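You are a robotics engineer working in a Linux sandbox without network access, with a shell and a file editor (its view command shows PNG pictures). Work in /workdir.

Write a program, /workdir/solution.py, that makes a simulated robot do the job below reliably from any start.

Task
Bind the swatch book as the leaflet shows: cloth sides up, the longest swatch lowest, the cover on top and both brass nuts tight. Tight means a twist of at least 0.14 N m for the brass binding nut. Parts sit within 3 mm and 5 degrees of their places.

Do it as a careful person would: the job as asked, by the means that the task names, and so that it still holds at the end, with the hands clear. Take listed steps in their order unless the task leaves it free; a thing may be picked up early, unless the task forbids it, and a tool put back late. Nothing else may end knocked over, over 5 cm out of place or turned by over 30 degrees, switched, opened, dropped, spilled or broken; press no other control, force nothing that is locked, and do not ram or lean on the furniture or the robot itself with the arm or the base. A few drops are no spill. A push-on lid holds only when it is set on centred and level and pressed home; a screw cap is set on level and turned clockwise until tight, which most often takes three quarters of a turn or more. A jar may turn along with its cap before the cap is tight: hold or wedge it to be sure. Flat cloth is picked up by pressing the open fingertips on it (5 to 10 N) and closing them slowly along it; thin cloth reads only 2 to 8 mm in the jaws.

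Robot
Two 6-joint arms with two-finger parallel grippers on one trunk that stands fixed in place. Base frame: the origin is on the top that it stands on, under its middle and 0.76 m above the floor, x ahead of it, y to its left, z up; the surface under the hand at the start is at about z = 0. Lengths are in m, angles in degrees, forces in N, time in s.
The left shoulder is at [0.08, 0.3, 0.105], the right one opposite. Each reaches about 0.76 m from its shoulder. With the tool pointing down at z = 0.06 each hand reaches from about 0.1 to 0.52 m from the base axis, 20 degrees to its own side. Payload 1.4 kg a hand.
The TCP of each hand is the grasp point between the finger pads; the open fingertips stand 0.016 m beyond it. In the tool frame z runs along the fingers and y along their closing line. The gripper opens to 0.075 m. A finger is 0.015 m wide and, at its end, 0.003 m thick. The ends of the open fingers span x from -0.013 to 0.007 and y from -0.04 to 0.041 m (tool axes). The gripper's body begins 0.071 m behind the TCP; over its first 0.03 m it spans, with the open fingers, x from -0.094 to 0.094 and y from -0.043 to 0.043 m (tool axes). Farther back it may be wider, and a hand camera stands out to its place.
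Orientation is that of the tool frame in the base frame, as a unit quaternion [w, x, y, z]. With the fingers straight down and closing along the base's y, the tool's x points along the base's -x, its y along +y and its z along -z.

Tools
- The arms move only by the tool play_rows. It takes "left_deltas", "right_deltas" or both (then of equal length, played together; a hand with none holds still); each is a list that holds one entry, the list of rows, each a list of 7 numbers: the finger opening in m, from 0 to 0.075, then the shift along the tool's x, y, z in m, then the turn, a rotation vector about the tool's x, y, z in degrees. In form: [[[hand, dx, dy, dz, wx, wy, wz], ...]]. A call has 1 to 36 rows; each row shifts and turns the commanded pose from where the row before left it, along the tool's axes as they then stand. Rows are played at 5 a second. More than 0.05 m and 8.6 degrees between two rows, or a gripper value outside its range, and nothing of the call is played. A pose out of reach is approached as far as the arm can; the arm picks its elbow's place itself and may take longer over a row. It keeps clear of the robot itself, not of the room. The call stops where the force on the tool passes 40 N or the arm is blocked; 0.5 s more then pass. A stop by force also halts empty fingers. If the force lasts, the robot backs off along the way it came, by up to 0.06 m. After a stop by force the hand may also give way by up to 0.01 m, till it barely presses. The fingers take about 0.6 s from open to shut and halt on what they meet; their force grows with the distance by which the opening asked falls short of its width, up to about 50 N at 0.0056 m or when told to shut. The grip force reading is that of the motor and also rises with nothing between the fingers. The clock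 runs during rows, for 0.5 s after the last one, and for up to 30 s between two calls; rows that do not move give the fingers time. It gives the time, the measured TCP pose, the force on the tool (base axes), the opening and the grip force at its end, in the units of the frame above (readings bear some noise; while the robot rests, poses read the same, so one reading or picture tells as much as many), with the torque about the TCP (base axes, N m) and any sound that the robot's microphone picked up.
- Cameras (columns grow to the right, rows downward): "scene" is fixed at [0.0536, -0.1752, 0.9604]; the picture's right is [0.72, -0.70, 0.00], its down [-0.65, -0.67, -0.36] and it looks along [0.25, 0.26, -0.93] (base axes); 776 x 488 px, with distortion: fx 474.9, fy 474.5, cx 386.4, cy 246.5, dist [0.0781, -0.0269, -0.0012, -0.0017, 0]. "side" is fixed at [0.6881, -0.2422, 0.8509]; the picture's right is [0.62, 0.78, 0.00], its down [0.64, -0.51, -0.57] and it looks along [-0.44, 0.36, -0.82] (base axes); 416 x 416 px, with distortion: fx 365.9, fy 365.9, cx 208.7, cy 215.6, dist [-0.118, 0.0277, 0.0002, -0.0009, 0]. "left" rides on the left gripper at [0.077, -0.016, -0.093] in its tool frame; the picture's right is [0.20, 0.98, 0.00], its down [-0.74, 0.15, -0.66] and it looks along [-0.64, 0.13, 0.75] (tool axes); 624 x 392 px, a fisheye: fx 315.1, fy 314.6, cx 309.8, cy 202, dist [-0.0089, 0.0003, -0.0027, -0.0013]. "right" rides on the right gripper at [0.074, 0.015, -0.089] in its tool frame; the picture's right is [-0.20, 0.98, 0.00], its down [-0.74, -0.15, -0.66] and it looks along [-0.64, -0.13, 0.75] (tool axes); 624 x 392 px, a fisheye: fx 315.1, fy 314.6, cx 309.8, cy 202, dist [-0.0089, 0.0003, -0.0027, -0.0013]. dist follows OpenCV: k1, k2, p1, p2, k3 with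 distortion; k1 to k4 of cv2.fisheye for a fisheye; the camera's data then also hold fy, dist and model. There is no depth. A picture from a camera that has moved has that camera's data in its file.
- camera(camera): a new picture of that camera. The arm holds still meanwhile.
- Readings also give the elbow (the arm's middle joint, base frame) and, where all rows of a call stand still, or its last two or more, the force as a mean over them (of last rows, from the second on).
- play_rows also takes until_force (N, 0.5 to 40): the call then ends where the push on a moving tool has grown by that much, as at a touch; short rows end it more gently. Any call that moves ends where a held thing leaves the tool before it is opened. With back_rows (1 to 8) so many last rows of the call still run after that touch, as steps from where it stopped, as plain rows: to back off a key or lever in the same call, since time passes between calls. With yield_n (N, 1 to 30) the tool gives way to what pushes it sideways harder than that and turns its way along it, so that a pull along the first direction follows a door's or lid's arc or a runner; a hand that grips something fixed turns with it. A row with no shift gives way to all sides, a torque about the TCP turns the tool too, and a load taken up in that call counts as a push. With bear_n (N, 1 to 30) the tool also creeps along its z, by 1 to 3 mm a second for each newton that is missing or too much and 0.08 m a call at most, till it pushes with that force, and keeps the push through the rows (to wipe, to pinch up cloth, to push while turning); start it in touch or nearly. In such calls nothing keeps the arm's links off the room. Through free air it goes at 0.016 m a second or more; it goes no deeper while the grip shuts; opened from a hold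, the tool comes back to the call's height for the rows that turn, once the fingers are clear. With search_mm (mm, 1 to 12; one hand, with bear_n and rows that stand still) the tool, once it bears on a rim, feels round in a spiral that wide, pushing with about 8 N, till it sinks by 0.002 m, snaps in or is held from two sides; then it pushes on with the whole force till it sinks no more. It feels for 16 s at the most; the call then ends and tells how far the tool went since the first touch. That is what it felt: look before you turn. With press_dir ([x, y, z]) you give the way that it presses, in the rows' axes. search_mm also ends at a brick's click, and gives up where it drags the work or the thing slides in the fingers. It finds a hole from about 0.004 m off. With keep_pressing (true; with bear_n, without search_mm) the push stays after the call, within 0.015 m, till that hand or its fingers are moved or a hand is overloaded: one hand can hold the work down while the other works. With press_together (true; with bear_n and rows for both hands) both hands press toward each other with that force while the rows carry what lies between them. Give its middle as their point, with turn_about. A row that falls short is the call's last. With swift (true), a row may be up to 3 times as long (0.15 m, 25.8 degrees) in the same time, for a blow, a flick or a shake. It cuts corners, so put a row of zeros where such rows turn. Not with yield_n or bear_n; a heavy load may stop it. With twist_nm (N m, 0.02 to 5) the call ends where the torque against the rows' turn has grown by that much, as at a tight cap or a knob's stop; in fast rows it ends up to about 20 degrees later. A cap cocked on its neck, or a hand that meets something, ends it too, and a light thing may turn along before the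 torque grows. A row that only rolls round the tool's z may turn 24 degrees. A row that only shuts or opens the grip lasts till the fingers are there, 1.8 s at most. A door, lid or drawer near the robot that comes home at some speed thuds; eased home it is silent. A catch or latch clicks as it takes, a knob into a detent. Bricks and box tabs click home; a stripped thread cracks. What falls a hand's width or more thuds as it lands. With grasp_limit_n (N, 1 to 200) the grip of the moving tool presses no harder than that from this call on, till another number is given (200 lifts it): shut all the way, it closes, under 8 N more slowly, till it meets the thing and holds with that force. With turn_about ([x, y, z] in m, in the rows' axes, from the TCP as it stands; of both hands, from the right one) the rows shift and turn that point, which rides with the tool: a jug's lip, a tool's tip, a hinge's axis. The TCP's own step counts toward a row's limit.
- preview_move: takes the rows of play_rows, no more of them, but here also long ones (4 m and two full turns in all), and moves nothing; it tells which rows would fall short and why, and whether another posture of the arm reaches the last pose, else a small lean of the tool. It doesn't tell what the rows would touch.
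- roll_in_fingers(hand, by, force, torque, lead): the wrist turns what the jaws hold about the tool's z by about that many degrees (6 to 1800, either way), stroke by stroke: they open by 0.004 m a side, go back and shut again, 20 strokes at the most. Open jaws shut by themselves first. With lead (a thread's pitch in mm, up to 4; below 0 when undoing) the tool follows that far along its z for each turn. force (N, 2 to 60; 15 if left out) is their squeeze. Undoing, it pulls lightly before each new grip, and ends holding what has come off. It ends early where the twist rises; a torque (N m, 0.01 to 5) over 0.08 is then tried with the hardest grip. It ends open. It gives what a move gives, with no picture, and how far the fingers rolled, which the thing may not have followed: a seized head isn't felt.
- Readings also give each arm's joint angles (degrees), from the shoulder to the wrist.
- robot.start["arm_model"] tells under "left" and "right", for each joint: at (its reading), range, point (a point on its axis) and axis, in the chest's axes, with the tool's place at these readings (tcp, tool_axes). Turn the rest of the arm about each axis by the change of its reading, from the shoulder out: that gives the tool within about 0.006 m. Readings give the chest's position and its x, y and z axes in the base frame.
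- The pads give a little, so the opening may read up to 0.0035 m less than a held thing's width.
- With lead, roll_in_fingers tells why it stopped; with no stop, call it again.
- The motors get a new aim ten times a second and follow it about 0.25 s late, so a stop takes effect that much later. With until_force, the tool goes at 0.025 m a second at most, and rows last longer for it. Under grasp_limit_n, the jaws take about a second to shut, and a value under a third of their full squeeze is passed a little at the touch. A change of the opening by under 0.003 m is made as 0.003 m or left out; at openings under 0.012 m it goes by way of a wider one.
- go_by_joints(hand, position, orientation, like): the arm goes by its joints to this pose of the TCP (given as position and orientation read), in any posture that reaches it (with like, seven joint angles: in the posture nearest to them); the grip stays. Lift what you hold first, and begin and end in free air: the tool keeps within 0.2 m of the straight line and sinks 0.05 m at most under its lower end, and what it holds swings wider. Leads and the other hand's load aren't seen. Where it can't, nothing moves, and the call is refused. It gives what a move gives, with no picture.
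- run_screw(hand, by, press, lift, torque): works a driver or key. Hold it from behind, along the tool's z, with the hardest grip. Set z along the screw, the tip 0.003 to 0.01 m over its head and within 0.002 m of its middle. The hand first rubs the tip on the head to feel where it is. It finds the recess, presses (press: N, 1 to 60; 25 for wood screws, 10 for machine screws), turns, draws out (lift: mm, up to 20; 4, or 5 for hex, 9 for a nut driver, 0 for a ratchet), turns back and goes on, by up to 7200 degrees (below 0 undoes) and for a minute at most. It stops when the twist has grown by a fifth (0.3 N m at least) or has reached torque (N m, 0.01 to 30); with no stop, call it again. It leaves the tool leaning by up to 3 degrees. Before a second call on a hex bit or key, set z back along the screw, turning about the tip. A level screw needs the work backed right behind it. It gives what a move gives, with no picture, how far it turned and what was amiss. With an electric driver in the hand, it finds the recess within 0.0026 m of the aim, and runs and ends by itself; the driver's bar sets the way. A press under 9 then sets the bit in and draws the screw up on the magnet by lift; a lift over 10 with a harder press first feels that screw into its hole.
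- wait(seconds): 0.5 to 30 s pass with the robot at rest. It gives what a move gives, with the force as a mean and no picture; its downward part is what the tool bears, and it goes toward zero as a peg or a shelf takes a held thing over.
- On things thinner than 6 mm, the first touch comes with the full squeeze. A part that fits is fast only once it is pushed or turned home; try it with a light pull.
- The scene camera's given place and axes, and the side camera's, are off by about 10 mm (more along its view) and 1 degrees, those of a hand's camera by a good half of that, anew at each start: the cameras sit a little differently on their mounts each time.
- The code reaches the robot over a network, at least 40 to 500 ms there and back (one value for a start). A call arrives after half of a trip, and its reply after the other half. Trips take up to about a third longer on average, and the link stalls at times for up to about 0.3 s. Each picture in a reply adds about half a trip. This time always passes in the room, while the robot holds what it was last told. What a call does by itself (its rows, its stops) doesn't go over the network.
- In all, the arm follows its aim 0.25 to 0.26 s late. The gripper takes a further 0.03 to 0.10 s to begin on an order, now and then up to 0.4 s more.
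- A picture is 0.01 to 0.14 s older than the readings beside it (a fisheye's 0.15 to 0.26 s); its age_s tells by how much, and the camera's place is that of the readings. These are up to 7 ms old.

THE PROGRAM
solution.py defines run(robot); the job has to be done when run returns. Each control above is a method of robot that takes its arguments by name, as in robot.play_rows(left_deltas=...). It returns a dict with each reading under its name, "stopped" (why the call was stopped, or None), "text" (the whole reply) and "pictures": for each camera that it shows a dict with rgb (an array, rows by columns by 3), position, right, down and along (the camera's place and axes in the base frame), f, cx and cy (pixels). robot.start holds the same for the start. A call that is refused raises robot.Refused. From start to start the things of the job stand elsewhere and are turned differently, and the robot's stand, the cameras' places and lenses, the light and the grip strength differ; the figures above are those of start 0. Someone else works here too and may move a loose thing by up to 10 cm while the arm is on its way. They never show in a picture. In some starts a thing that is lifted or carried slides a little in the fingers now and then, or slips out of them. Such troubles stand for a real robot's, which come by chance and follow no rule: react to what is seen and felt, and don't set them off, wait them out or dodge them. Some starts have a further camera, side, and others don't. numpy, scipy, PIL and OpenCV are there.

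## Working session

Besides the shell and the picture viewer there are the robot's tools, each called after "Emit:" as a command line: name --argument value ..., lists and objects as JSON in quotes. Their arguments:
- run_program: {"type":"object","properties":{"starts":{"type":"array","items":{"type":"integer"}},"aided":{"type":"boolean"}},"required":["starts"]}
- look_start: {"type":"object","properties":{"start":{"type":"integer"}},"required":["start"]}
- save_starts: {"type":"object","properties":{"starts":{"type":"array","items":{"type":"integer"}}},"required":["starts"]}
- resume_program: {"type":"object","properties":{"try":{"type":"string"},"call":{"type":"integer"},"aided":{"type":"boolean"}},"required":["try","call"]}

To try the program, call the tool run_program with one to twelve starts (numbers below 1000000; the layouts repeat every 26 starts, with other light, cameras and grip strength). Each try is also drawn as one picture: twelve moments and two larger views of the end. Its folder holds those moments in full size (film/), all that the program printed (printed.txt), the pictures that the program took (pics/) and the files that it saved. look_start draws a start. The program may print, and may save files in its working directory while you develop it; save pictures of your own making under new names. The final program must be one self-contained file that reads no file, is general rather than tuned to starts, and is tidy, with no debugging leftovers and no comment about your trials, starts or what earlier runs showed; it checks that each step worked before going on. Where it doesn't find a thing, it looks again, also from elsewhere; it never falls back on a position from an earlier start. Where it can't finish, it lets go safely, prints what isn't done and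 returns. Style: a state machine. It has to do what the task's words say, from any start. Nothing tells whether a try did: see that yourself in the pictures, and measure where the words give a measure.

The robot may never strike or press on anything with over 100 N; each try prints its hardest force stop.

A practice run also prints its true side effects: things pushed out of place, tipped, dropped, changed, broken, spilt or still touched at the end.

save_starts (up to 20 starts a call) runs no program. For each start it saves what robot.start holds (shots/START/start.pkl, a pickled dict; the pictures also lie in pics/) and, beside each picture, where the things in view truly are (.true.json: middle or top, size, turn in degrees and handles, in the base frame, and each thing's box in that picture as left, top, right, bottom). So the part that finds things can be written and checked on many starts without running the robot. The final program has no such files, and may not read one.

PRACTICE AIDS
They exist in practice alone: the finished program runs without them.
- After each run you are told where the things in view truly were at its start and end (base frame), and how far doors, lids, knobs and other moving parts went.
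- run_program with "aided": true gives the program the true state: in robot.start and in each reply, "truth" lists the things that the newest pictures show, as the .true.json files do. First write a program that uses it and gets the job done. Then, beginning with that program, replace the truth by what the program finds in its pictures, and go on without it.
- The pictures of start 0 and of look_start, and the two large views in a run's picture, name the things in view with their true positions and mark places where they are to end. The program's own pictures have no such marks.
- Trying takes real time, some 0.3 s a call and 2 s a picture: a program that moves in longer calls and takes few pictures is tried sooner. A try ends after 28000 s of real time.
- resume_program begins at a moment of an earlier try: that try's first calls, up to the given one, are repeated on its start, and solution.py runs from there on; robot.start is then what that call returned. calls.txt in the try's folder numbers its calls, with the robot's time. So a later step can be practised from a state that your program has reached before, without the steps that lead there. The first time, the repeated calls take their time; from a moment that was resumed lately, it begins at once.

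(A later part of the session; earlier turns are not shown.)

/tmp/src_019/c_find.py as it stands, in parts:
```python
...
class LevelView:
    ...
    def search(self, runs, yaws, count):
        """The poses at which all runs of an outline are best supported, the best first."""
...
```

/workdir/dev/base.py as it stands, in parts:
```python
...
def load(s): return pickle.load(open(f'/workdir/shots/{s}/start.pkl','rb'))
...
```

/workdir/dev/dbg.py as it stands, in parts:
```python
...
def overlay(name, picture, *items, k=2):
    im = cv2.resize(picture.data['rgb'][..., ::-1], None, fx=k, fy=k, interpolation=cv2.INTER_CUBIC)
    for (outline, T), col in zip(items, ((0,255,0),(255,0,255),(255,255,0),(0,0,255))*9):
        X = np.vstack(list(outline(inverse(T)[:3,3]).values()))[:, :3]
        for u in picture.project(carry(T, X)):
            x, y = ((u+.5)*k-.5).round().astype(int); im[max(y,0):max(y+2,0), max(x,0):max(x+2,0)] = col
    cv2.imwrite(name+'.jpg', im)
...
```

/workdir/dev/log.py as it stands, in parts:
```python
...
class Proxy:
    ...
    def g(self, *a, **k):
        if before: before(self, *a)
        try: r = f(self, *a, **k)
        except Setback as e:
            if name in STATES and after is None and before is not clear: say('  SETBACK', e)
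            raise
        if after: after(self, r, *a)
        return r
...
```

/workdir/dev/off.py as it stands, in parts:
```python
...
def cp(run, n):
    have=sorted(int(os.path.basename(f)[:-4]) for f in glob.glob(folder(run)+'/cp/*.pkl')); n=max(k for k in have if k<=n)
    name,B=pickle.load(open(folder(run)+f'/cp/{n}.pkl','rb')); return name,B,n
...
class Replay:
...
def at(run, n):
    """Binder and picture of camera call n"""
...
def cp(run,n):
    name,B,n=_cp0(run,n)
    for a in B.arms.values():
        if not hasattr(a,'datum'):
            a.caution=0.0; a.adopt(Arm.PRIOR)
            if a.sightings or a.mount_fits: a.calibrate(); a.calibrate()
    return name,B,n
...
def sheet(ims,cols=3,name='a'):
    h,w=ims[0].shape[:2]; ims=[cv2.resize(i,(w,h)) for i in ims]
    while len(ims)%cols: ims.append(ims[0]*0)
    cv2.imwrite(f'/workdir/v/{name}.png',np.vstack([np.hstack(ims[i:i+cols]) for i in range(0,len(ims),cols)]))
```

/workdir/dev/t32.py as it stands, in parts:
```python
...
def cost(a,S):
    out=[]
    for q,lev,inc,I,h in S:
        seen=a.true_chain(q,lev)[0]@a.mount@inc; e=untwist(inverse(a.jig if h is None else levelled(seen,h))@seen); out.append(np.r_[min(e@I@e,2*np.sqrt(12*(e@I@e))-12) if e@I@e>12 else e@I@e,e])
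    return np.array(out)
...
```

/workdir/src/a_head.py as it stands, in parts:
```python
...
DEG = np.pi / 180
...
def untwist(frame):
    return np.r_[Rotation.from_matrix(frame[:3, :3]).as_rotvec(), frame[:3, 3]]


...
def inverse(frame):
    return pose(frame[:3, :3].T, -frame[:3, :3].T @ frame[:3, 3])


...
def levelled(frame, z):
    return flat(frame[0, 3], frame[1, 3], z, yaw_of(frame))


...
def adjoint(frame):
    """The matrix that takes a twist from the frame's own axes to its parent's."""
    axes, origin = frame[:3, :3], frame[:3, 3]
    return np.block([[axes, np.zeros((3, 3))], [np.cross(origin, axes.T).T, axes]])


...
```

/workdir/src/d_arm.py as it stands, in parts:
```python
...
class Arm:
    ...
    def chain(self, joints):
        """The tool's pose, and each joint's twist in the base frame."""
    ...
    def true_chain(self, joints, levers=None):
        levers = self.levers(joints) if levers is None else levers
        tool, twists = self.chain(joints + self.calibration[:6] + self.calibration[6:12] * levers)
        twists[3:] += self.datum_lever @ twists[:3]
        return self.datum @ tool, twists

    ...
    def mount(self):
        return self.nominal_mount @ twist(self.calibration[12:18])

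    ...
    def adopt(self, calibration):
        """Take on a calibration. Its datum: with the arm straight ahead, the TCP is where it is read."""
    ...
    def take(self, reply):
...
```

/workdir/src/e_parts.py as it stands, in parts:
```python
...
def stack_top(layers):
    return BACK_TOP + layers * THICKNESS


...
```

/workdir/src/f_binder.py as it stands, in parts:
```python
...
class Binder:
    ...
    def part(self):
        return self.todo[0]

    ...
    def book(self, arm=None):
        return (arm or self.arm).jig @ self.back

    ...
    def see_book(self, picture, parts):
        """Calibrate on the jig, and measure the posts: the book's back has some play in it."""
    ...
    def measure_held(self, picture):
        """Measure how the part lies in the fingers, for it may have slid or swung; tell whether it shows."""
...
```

```bash
cd /workdir && awk '/#341 line_up/{f=1} f' runs/019_start58/log.txt | head -42 | sed 's/spine.*op/../; s/inner.*| post/post/; s/trim.*//' | cut -c1-200
```

```text
 694.2 #341 line_up [6] right
    held  [0.6 -0.1 0.4 | -0.1 -0.2 0.3] at [276.6 11.4 52.0 | -0.0 0.1 -18.1] .. 54.4 TRUE(289 -181 89 yaw -109 tilt 0)
    held  [0.6 -0.0 0.3 | 0.0 -0.3 0.2] at [-29.6 -60.0 32.7 | -0.0 -0.5 -0.1] .. 54.4 TRUE(221 123 68 yaw -90 tilt 1)
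    book (276.8 109.0 0.0 yaw -90.8 tilt 0.0 0.0) back [-1.0 3.5 0.0 | 0.0 0.0 0.3] post 0:25/32 post 1:31/32 BACK(281 59 yaw -90)
 700.5 #345 thread [6] right
    held  [1.1 -0.3 0.8 | -0.0 -0.7 0.0] at [-0.8 0.7 25.9 | -0.1 -0.5 -0.5] .. 54.4 TRUE(283 98 61 yaw -90 tilt 0)
    book (277.5 108.8 0.0 yaw -91.0 tilt 0.0 0.0) back [-1.0 3.5 0.0 | 0.0 0.0 0.3] post 0:0/0 post 1:0/0 BACK(281 59 yaw -90)
    settled [-0.2 -0.8 0.5 | 0.2 0.1 0.1] 
    held  [0.8 -0.1 0.4 | -0.1 -0.5 0.3] at [-0.9 0.9 22.2 | 0.3 0.9 0.2] .. 54.4 TRUE(284 97 59 yaw -90 tilt 1)
    held  [1.1 -0.3 0.8 | 0.0 -0.8 -0.0] at [-1.3 0.1 22.8 | 0.6 0.7 -0.2] .. 54.4 TRUE(283 98 59 yaw -90 tilt 1)
    held  [0.7 -0.0 0.4 | -0.1 -0.5 0.2] at [-0.8 -0.6 30.3 | 0.1 1.0 0.1] .. 54.4 TRUE(282 98 67 yaw -90 tilt 1)
    book (277.3 109.1 0.0 yaw -91.0 tilt 0.0 0.0) back [-1.0 3.5 0.0 | 0.0 0.0 0.3] post 0:0/0 post 1:0/0 BACK(281 59 yaw -90)
    settled [-1.4 -0.1 -1.0 | 0.1 -0.1 -0.2] 
    held  [0.8 -0.0 0.4 | -0.1 -0.6 0.1] at [-0.9 0.8 22.3 | 0.4 0.4 0.0] .. 54.4 TRUE(283 98 59 yaw -90 tilt 1)
    held  [1.2 -0.3 0.8 | 0.2 -1.0 -0.1] at [-0.6 0.6 22.6 | 0.7 0.2 -0.4] .. 54.4 TRUE(283 98 59 yaw -90 tilt 1)
    held  [1.7 -0.6 1.4 | 0.3 -1.4 -0.4] at [-3.2 0.8 30.2 | 0.5 -0.1 -0.5] .. 54.4 TRUE(284 101 66 yaw -90 tilt 1)
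    book (277.2 109.2 0.0 yaw -91.0 tilt 0.0 0.0) back [-1.0 3.5 0.0 | 0.0 0.0 0.3] post 0:0/0 post 1:0/0 BACK(281 59 yaw -90)
    settled [-1.1 0.8 -0.2 | 0.0 -0.1 -0.2] 
    held  [1.6 -0.7 1.2 | 0.4 -1.6 -0.3] at [-2.8 0.4 23.2 | 0.6 0.4 0.1] .. 54.4 TRUE(284 101 59 yaw -89 tilt 1)
    held  [1.7 -0.8 1.4 | 0.3 -1.7 -0.3] at [-2.5 0.5 23.6 | 0.4 0.7 -0.1] .. 54.4 TRUE(284 101 59 yaw -89 tilt 2)
    held  [1.6 -0.7 1.3 | 0.5 -1.7 -0.4] at [3.9 0.1 24.5 | 0.1 -0.1 -0.2] .. 54.4 TRUE(284 94 60 yaw -89 tilt 1)
    book (277.1 109.2 0.0 yaw -91.0 tilt 0.0 0.0) back [-1.0 3.5 0.0 | 0.0 0.0 0.3] post 0:0/0 post 1:0/0 BACK(281 59 yaw -90)
    settled [-0.1 -1.1 -1.5 | 0.2 -0.2 0.0] 
    held  [0.7 -0.0 0.3 | -0.1 -0.9 0.2] at [0.6 1.4 22.3 | -0.1 1.3 0.6] .. 54.4 TRUE(285 96 59 yaw -89 tilt 1)
    held  [0.7 -0.0 0.3 | -0.1 -0.9 0.2] at [0.9 2.1 22.5 | -0.1 1.4 0.4] .. 54.4 TRUE(285 96 59 yaw -89 tilt 1)
    held  [0.8 -0.0 0.3 | -0.2 -0.9 0.2] at [-0.5 -1.7 28.7 | -0.0 0.5 0.0] .. 54.4 TRUE(282 96 65 yaw -90 tilt 1)
    book (277.0 109.2 0.0 yaw -90.9 tilt 0.0 0.0) back [-1.0 3.5 0.0 | 0.0 0.0 0.3] post 0:0/0 post 1:0/0 BACK(281 59 yaw -90)
    settled [-0.3 0.0 1.0 | -0.0 -0.1 0.1] 
    held  [0.7 -0.0 0.3 | -0.1 -1.0 0.2] at [-1.3 -1.7 22.3 | 0.1 0.5 -0.0] .. 54.4 TRUE(282 97 59 yaw -90 tilt 1)
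    held  [0.8 -0.1 0.4 | -0.1 -1.0 0.2] at [-0.9 -1.3 22.3 | 0.4 0.5 -0.2] .. 54.4 TRUE(281 98 59 yaw -90 tilt 1)
    held  [0.7 -0.0 0.3 | -0.1 -1.0 0.2] at [-2.1 2.7 31.0 | 0.2 0.3 -0.2] .. 54.4 TRUE(285 99 68 yaw -90 tilt 1)
    book (276.6 109.5 0.0 yaw -90.9 tilt 0.0 0.0) back [-1.0 3.5 0.0 | 0.0 0.0 0.3] post 0:0/0 post 1:0/0 BACK(281 59 yaw -90)
    settled [-0.4 1.3 0.9 | -0.0 0.1 -0.3] 
    held  [0.8 -0.0 0.3 | -0.1 -1.0 0.2] at [-0.3 3.1 21.9 | 0.2 0.3 0.0] .. 54.4 TRUE(286 97 59 yaw -90 tilt 1)
    held  [0.7 -0.1 0.3 | -0.1 -1.0 0.3] at [-1.7 3.8 22.3 | 0.3 0.9 -0.2] .. 54.4 TRUE(287 99 59 yaw -90 tilt 1)
  SETBACK it does not go onto the posts
 800.9 #408 recover [6] right
 802.7 #409 set_down [6] right
    held  [0.7 0.1 0.2 | 0.1 -0.9 0.2] at [-2.5 4.7 53.4 | 0.7 1.2 -0.2] .. 54.4 TRUE(287 99 90 yaw -90 tilt 1)
    held  [0.7 -0.0 0.2 | -0.1 -1.0 0.1] at [194.1 184.3 39.4 | -0.5 -0.1 -0.6] .. 54.4 TRUE(469 -95 80 yaw -90 tilt 0)
    seen 109@(466,-83,1,-91)
 816.4 #419 choose [6] right
```

```bash
cd /workdir && grep -A3 "#341 line_up\|#345 thread" runs/019_start58/log.txt | grep book | cut -c1-220; cat > /tmp/t.py <<'EOF'
exec(open('/workdir/dev/off.py').read())
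ims=[]
for n in (345,347):
    B,p=at('019_start58',n); B.measure_held(p); B.see_book(p,B.done); c=inverse(p.eye)@B.book()
    overlay('/tmp/ov',p,(partial(posts_outline,stack_top(6),(0,1)),c),(jig_outline,inverse(p.eye)@B.arm.jig),(B.part.outline,inverse(B.arm.mount)@B.held),(B.done[-1].outline,c@B.done[-1].seat),k=2); ims.append(cv2.imread('/tmp/ov.jpg'))
sheet(ims,1)
EOF
python3 /tmp/t.py | cut -c1-250
```

```text
    book (276.8 109.0 0.0 yaw -90.8 tilt 0.0 0.0) back [-1.0 3.5 0.0 | 0.0 0.0 0.3] inner:0/0 outer:9/9 |  | post 0:25/32 post 1:31/32 BACK(281 59 yaw -90)
    book (277.5 108.8 0.0 yaw -91.0 tilt 0.0 0.0) back [-1.0 3.5 0.0 | 0.0 0.0 0.3] inner:23/23 outer:28/28 |  | post 0:0/0 post 1:0/0 BACK(281 59 yaw -90)
    held  [0.7 -0.0 0.4 | 0.1 -0.3 0.1] at [-29.8 -60.1 32.8 | 0.0 -0.4 -0.1] spine:16/18 near:11/11 far:22/22 hole 0:17/20 hole 1:17/20 end:14/14 op 54.4 TRUE(221 123 68 yaw -90 tilt 1)
    book (284.3 115.7 0.0 yaw -90.2 tilt 0.0 0.0) back [-1.2 3.4 0.0 | 0.0 0.0 0.3] inner:0/0 outer:9/9 |  | post 0:23/32 post 1:31/32 BACK(281 59 yaw -90)
    held  [1.2 -0.3 1.0 | 0.0 -0.7 0.0] at [-0.8 0.6 25.9 | -0.0 -0.4 -0.5] spine:18/18 near:11/11 far:22/22 hole 0:16/20 hole 1:19/20 end:14/14 op 54.4 TRUE(283 98 61 yaw -90 tilt 0)
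    book (284.4 115.7 0.0 yaw -90.2 tilt 0.0 0.0) back [-1.0 3.5 0.0 | 0.0 0.0 0.3] inner:23/23 outer:28/28 |  | post 0:0/0 post 1:0/0 BACK(281 59 yaw -90)
```

View /workdir/v/a.png

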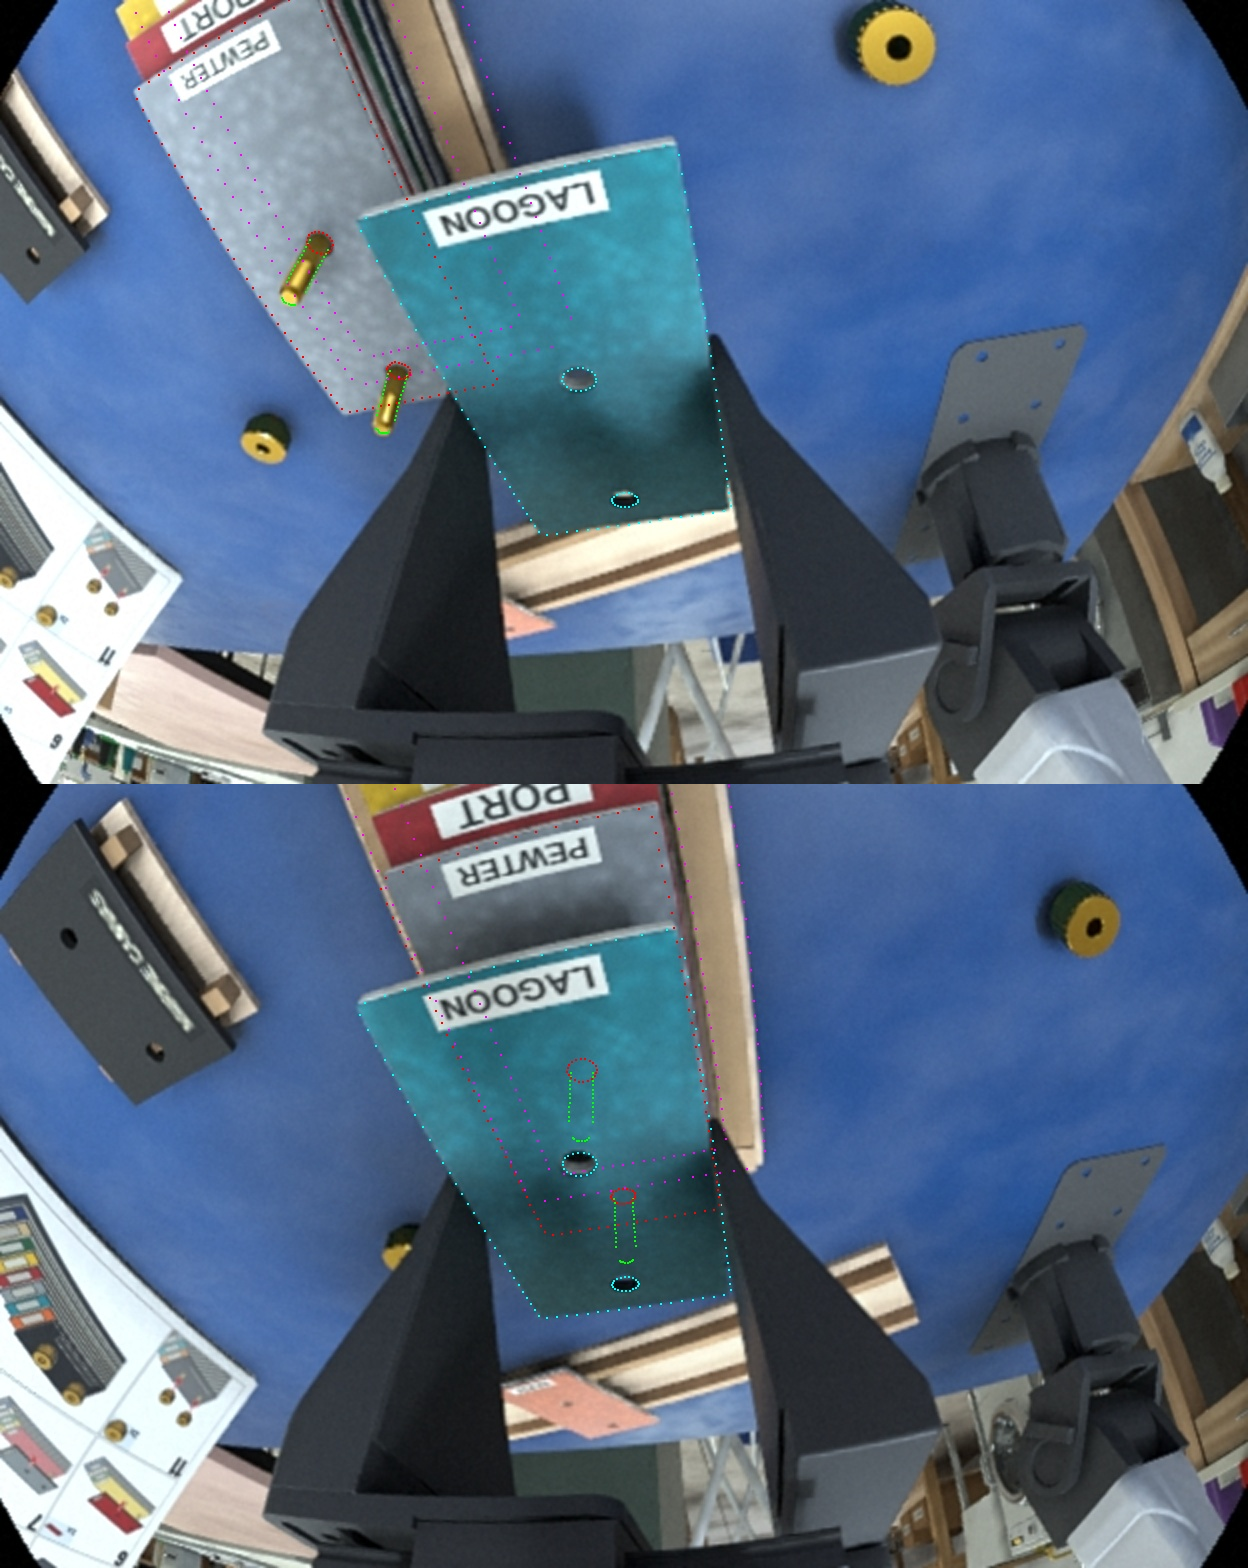

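```bash
cd /workdir && head -c 900 runs/019_start58/calls.txt; cat > dev/t34.py <<'EOF'
"""per sighting: friction torques and last direction"""
exec(open('/workdir/dev/off.py').read())
out=[]
for d in sorted(glob.glob('/workdir/runs/01[69]_*')):
    run=os.path.basename(d); name,B,n=cp(run,10**6); R=Replay(run)
    for a in B.arms.values():
        if len(a.sightings)<16: continue
        seq=[]; last=R.start; a.take(last); way=np.zeros(6); q0=a.joints.copy()
        for x in R.R:
            if x[1]=='camera' and x[2]['camera']==a.side:
                tool,tw=a.chain(a.joints); F=np.array(last.get(f'{a.side}_mean force',last[f'{a.side}_wrist_force'])); M=np.array(last[f'{a.side}_wrist_torque'])
                tau=tw[:3].T@(M+np.cross(tool[:3,3],F))+tw[3:].T@F
                seq.append((a.joints.copy(),tau,way.copy(),x[0]))
            elif x[1] not in('camera','preview_move'):
                last=x[3]; a.take(last); way=np.clip(way+(a.joints-q0)/(.3*DEG),-1,1); q0=a.joints.copy()
        ex=[min(seq,key=lambda c:np.abs(c[0]-s[0]).max())[1:] for s in a.sightings]
        a.robot=None; out.append((run,a,ex))
pickle.dump(out,open('/tmp/cal3.pkl','wb')); print(len(out))
T=np.array([e[0] for _,_,ex in out for e in ex]); W=np.array([e[1] for _,_,ex in out for e in ex])
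print(T.mean(0),T.std(0),[round(np.corrcoef(T[:,j],W[:,j])[0,1],2) for j in range(6)])
EOF
python3 dev/t34.py
cat > dev/t35.py <<'EOF'
exec(open('/workdir/dev/off.py').read())
data=pickle.load(open('/tmp/cal3.pkl','rb'))
def solve(a,ex,feat,sd):
    n=len(sd); mean=np.r_[Arm.PRIOR,np.zeros(n)]; S=np.r_[Arm.PRIOR_SPREAD,sd]; c=np.r_[a.calibration,np.zeros(n)]
    for it in range(4):
        a.adopt(c[:21]); N=np.diag(S**-2.); g=N@(c-mean); cost=[]; E=[]
        for v,I in a.mount_fits: N[12:18,12:18]+=I; g[12:18]+=I@(c[12:18]-v)
        for (q,lev,inc,I,h),x in zip(a.sightings,ex):
            X=feat(*x); tool,tw=a.true_chain(q+X@c[21:],lev); seen=tool@a.mount@inc
            e=untwist(inverse(a.jig if h is None else levelled(seen,h))@seen); mv=np.hstack([tw,tw*lev]); mv[3:]+=a.datum_moves; A=adjoint(inverse(seen))
            J=np.hstack([A@mv,adjoint(inverse(inc)),-np.eye(6)[:,[3,4,2]]*(h is None),A@tw@X])
            m=e@I@e; W=I/max(1,np.sqrt(m/12)); cost.append(min(m,2*np.sqrt(12*m)-12) if m>12 else m); N+=J.T@W@J; g+=J.T@W@e
        c=c-np.linalg.solve(N,g)
    return c,np.mean(cost)
if __name__=='__main__':
  tot=[]
  for run,a,ex in data:
    _,k0=solve(a,ex,lambda t,w,n:np.zeros((6,0)),[])
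    c1,k1=solve(a,ex,lambda t,w,n:np.diag(t),[.005,.005,.005,.03,.03,.03]); c2,k2=solve(a,ex,lambda t,w,n:np.diag(w),[.005]*6)
    tot.append((k0,k1,k2)); print(run[:3],run[9:],a.side[0],f'{k0:.1f} {k1:.1f} {k2:.1f}',np.degrees(c1[21:]).round(2),np.degrees(c2[21:]).round(2))
  print(np.mean(tot,0))
EOF
python3 dev/t35.py
```

```text
1 6.7 s play_rows
2 11.2 s play_rows
3 11.5 s camera
4 15.0 s play_rows
5 15.3 s camera
6 20.2 s play_rows
7 20.6 s camera
8 28.9 s play_rows
9 29.2 s camera
10 36.7 s play_rows
11 37.0 s camera
12 40.1 s play_rows
13 40.4 s camera
14 43.9 s play_rows
15 44.3 s camera
16 48.0 s play_rows
17 48.2 s camera
18 51.9 s play_rows
19 52.2 s camera
20 57.0 s play_rows
21 57.3 s camera
22 65.8 s play_rows
23 66.1 s camera
24 75.2 s play_rows
25 75.5 s camera
26 79.0 s play_rows
27 79.3 s camera
28 85.1 s play_rows
29 85.4 s camera
30 91.1 s play_rows
31 91.4 s camera
32 98.8 s play_rows
33 105.5 s play_rows
34 105.8 s camera
35 113.0 s play_rows
36 113.3 s camera
37 121.5 s play_rows
38 121.8 s camera
39 128.6 s play_rows
40 129.1 s camera
41 137.0 s play_rows
42 137.3 s camera
43 140.8 s play_rows
44 141.1 s camera
45 146.0 s play_rows
46 146.4 s camera
47 154.8 s play_rows
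48 155.2 s camera
49 31
[ 0.03 -0.21 -0.4  -0.19 -0.   -0.02] [0.19 0.4  0.9  0.67 0.12 0.09] [np.float64(-0.64), np.float64(0.17), np.float64(-0.28), np.float64(-0.18), np.float64(-0.05), np.float64(-0.12)]
016 27 l 3.2 2.9 2.8 [ 0.21  0.11 -0.07  0.08  0.66 -0.41] [-0.12 -0.03 -0.   -0.02 -0.08 -0.02]
016 31 l 8.5 7.7 7.1 [ 0.53  0.29 -0.18  0.22  0.3  -0.19] [-0.14 -0.12 -0.02 -0.02 -0.01 -0.02]
016 31 r 3.7 2.6 1.8 [ 0.39  0.18 -0.15  0.14  0.13  0.22] [-0.14 -0.06 -0.05 -0.08 -0.1   0.07]
016 32 l 8.3 7.4 7.3 [ 0.4   0.22 -0.1   0.07  0.17 -0.34] [-0.15 -0.07 -0.01 -0.04 -0.04 -0.04]
016 34 l 2.7 2.0 1.8 [ 0.43  0.11 -0.09  0.09  0.39 -1.  ] [-0.14 -0.05  0.   -0.01 -0.01 -0.01]
016 35 l 7.2 5.6 4.5 [ 0.33  0.43 -0.28  0.35  0.84 -0.41] [-0.13 -0.15 -0.09 -0.15 -0.07 -0.08]
016 35 r 4.3 2.4 3.2 [ 0.36  0.28 -0.29  0.2   0.37  0.31] [-0.09 -0.05 -0.02 -0.03 -0.02  0.06]
016 38 l 3.9 3.1 2.5 [ 0.42  0.15 -0.13  0.09  0.01 -0.94] [-0.12 -0.12 -0.   -0.02  0.01 -0.05]
016 38 r 3.2 2.1 1.8 [ 0.4   0.1  -0.11  0.07  0.31  0.21] [-0.12 -0.09 -0.03 -0.06 -0.05  0.02]
016 39 l 3.9 3.0 2.1 [ 0.51  0.09 -0.11  0.09  0.21 -1.11] [-0.15 -0.11 -0.04 -0.06 -0.01 -0.02]
016 39 r 5.5 4.4 4.5 [ 0.32  0.28 -0.26  0.27  0.2   0.48] [-0.07 -0.07 -0.01 -0.03 -0.1   0.06]
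016 41 l 6.0 4.9 5.2 [ 0.35  0.04 -0.1   0.14  0.77 -1.03] [-0.15 -0.01 -0.01 -0.06 -0.01 -0.06]
016 42 l 4.6 3.9 3.9 [ 0.44  0.15 -0.11  0.1   0.7  -0.64] [-0.15 -0.04  0.01  0.   -0.02 -0.04]
016 44 l 4.0 3.6 3.6 [ 0.27  0.17 -0.09  0.13  0.38 -0.75] [-0.12 -0.03  0.01  0.01 -0.03 -0.02]
019 56 l 6.6 6.1 5.6 [ 0.31  0.24 -0.09  0.06  0.16 -0.43] [-0.12 -0.02 -0.11 -0.16 -0.01  0.02]
019 57 l 6.9 6.0 4.7 [ 0.39  0.33 -0.19  0.22  0.12 -0.22] [-0.12 -0.18 -0.03 -0.06 -0.04  0.01]
019 57 r 3.3 1.6 1.3 [ 0.29  0.18 -0.19  0.14  0.7   0.71] [-0.13 -0.08  0.02 -0.03 -0.09  0.01]
019 58 l 4.9 4.3 3.9 [ 0.36  0.21 -0.17  0.13  0.3  -0.45] [-0.11 -0.09  0.01 -0.    0.01 -0.  ]
019 58 r 5.4 3.9 3.6 [ 0.13  0.41 -0.32  0.22  0.52 -0.53] [-0.09 -0.12 -0.07  0.02 -0.   -0.05]
019 61 l 5.6 4.2 3.9 [ 0.56  0.21 -0.22  0.25  0.09 -0.71] [-0.14 -0.11 -0.04 -0.03  0.03  0.  ]
019 61 r 4.3 3.0 2.2 [ 0.33  0.23 -0.25  0.24 -0.3  -0.2 ] [-0.08 -0.13  0.02 -0.03 -0.09  0.03]
019 62 l 5.9 5.2 5.3 [ 0.47  0.15 -0.13  0.17  0.18 -0.08] [-0.14 -0.05  0.   -0.01 -0.07 -0.01]
019 64 l 3.5 3.1 2.6 [ 0.2   0.1  -0.1   0.09  0.43 -0.14] [-0.11 -0.08 -0.01  0.02 -0.   -0.02]
019 64 r 4.3 2.8 2.4 [ 0.33  0.18 -0.18  0.15  0.66 -0.51] [-0.13 -0.08 -0.01  0.01 -0.07  0.02]
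019 67 l 3.6 3.2 3.0 [ 0.17  0.08 -0.06  0.14  0.72 -0.33] [-0.11 -0.05  0.   -0.03 -0.03 -0.04]
019 68 l 4.0 3.6 3.7 [ 0.34  0.14 -0.1   0.12  0.37 -0.12] [-0.11  0.02  0.   -0.01 -0.03 -0.06]
019 70 l 4.9 4.5 4.1 [ 0.35  0.04 -0.04  0.05  0.44 -0.52] [-0.13 -0.07 -0.01 -0.06 -0.02 -0.03]
019 72 l 5.8 5.2 4.8 [ 0.44  0.15 -0.17  0.18  0.15 -0.03] [-0.1  -0.1  -0.02 -0.05  0.04  0.01]
019 73 l 3.4 2.8 2.5 [ 0.35  0.22 -0.13  0.13  0.3  -0.64] [-0.11 -0.07 -0.03 -0.03 -0.01 -0.06]
019 73 r 7.4 5.4 3.2 [ 0.14  0.21 -0.27  0.22  0.66 -0.48] [-0.06 -0.2  -0.    0.01 -0.04  0.1 ]
019 76 l 3.9 2.7 2.5 [ 0.47  0.29 -0.26  0.31  0.18 -0.7 ] [-0.13 -0.16 -0.   -0.04 -0.02  0.03]
[4.93 3.97 3.6 ]
```

```bash
cd /workdir && cat > dev/t36.py <<'EOF'
"""arm error between the line-up picture and the first thread picture, by truth"""
import re,glob,sys,numpy as np
np.set_printoptions(precision=1,suppress=True,linewidth=200)
L=[175,164,153,142,131,120,109,98,87]
rows=[]
for d in sorted(glob.glob(f'/workdir/runs/{sys.argv[1]}_*')):
    cur=None
    for l in open(d+'/log.txt'):
        m=re.match(r' *[\d.]+ #(\d+) (\w+) \[(\d+)\] (\w+)',l)
        if m:
            if m[2]=='line_up' and int(m[3])<9: cur=dict(run=d.split('/')[-1],n=int(m[1]),k=int(m[3]),side=m[4],h=[],b=[]); rows.append(cur)
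            elif m[2]!='thread': cur=None
        elif cur:
            m=re.search(r'held .* at \[(\S+) (\S+) (\S+) \| (\S+) (\S+) (\S+)\].*TRUE\((\S+) (\S+) (\S+) yaw (\S+)',l)
            if m: cur['h'].append([float(x) for x in m.groups()])
            m=re.search(r'book \((\S+) (\S+) \S+ yaw (\S+).*back \[(\S+) (\S+) \S+ \| \S+ \S+ (\S+)\].*BACK\((\S+) (\S+) yaw (\S+)\)',l)
            if m: cur['b'].append([float(x) for x in m.groups()])
out=[]
for r in rows:
    if len(r['h'])<3 or len(r['b'])<2: continue
    h=r['h'][2]; b=r['b'][1]; mid=L[r['k']]/2-37
    # true plate origin in the true book frame
    yb=np.radians(b[8]); B=np.array(b[6:8])-53.25*np.array([np.cos(yb),np.sin(yb)]); yp=np.radians(h[9]); P=np.array(h[6:8])-mid*np.array([np.cos(yp),np.sin(yp)])
    d=P-B; t=np.array([d@[np.cos(yb),np.sin(yb)],d@[-np.sin(yb),np.cos(yb)]]); e=t-h[:2]; ez=h[8]+2-(11+4*r['k']+4)-h[2]
    out.append((r,e,ez,r['h'][1][:2]))
for side in ('left','right'):
  for k in range(9):
    o=[x for x in out if x[0]['k']==k and x[0]['side']==side]
    if o: E=np.array([np.r_[x[1],x[2]] for x in o]); print(side,k,len(o),'mean',E.mean(0),'sd',E.std(0),'view',np.median([x[3] for x in o],0))
for r,e,ez,v in out:
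    if np.hypot(*e)>2.3: print(r['run'],r['n'],r['k'],r['side'],e,round(ez,1),v,len(r['h']))
EOF
python3 dev/t36.py '01[69]'
```

```text
left 0 9 mean [-0.3  0.1  0. ] sd [0.7 0.3 0.5] view [-15.1  39.4]
left 1 23 mean [ 0.2  0.3 -0.7] sd [0.6 0.8 0.9] view [-15.4  38.8]
left 2 22 mean [-0.   0.  -0.5] sd [0.8 0.7 0.8] view [-14.8  39.8]
left 3 10 mean [-0.2 -0.1  0.2] sd [0.6 0.4 0.5] view [-0.2 40. ]
left 4 22 mean [0.  0.1 0.1] sd [0.5 0.5 0.7] view [-0.3 40.2]
left 5 11 mean [ 0.9  0.2 -0.2] sd [0.8 0.5 0.5] view [ 1.  40.2]
left 6 10 mean [-0.   0.3  0.5] sd [0.5 0.3 0.4] view [14.3 40.4]
left 7 22 mean [ 0.1  0.3 -0.1] sd [0.6 0.4 0.4] view [14.8 40.6]
left 8 22 mean [0.5 0.1 0.1] sd [0.8 0.6 0.5] view [15.1 40.2]
right 0 15 mean [ 0.1 -0.6  0.6] sd [1.1 0.8 0.8] view [-60.3 -59.3]
right 3 12 mean [-1.  -0.4  0. ] sd [0.9 1.  1.1] view [-44.8 -54.3]
right 5 11 mean [-1.2  0.1 -0.3] sd [1.1 1.3 0.6] view [-29.7 -59.5]
right 6 14 mean [-0.8  0.3 -0.3] sd [0.8 1.2 1.1] view [-29.9 -59. ]
016_start32 137 3 right [-2.8  0.6] -3.6 [-44.8, -59.5] 7
016_start32 268 6 right [-1.6  2.5] -3.1 [-30.0, -59.9] 20
016_start39 160 5 right [0.4 3.4] -1.0 [-28.9, -60.1] 4
019_start58 83 0 right [3.2 0.8] 0.7 [-10.1, 57.1] 7
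019_start58 341 6 right [-2.5  1.3] -1.9 [-29.6, -60.0] 20
019_start64 230 5 right [-2.9 -0.1] 0.8 [-29.2, -59.7] 7
019_start67 164 5 right [-2.9 -0.4] 0.3 [-29.5, -60.1] 5
019_start72 300 8 left [2.5 0.6] -0.2 [14.5, 40.1] 7
019_start76 340 8 left [2.5 0.4] -0.1 [28.9, 38.9] 4
```

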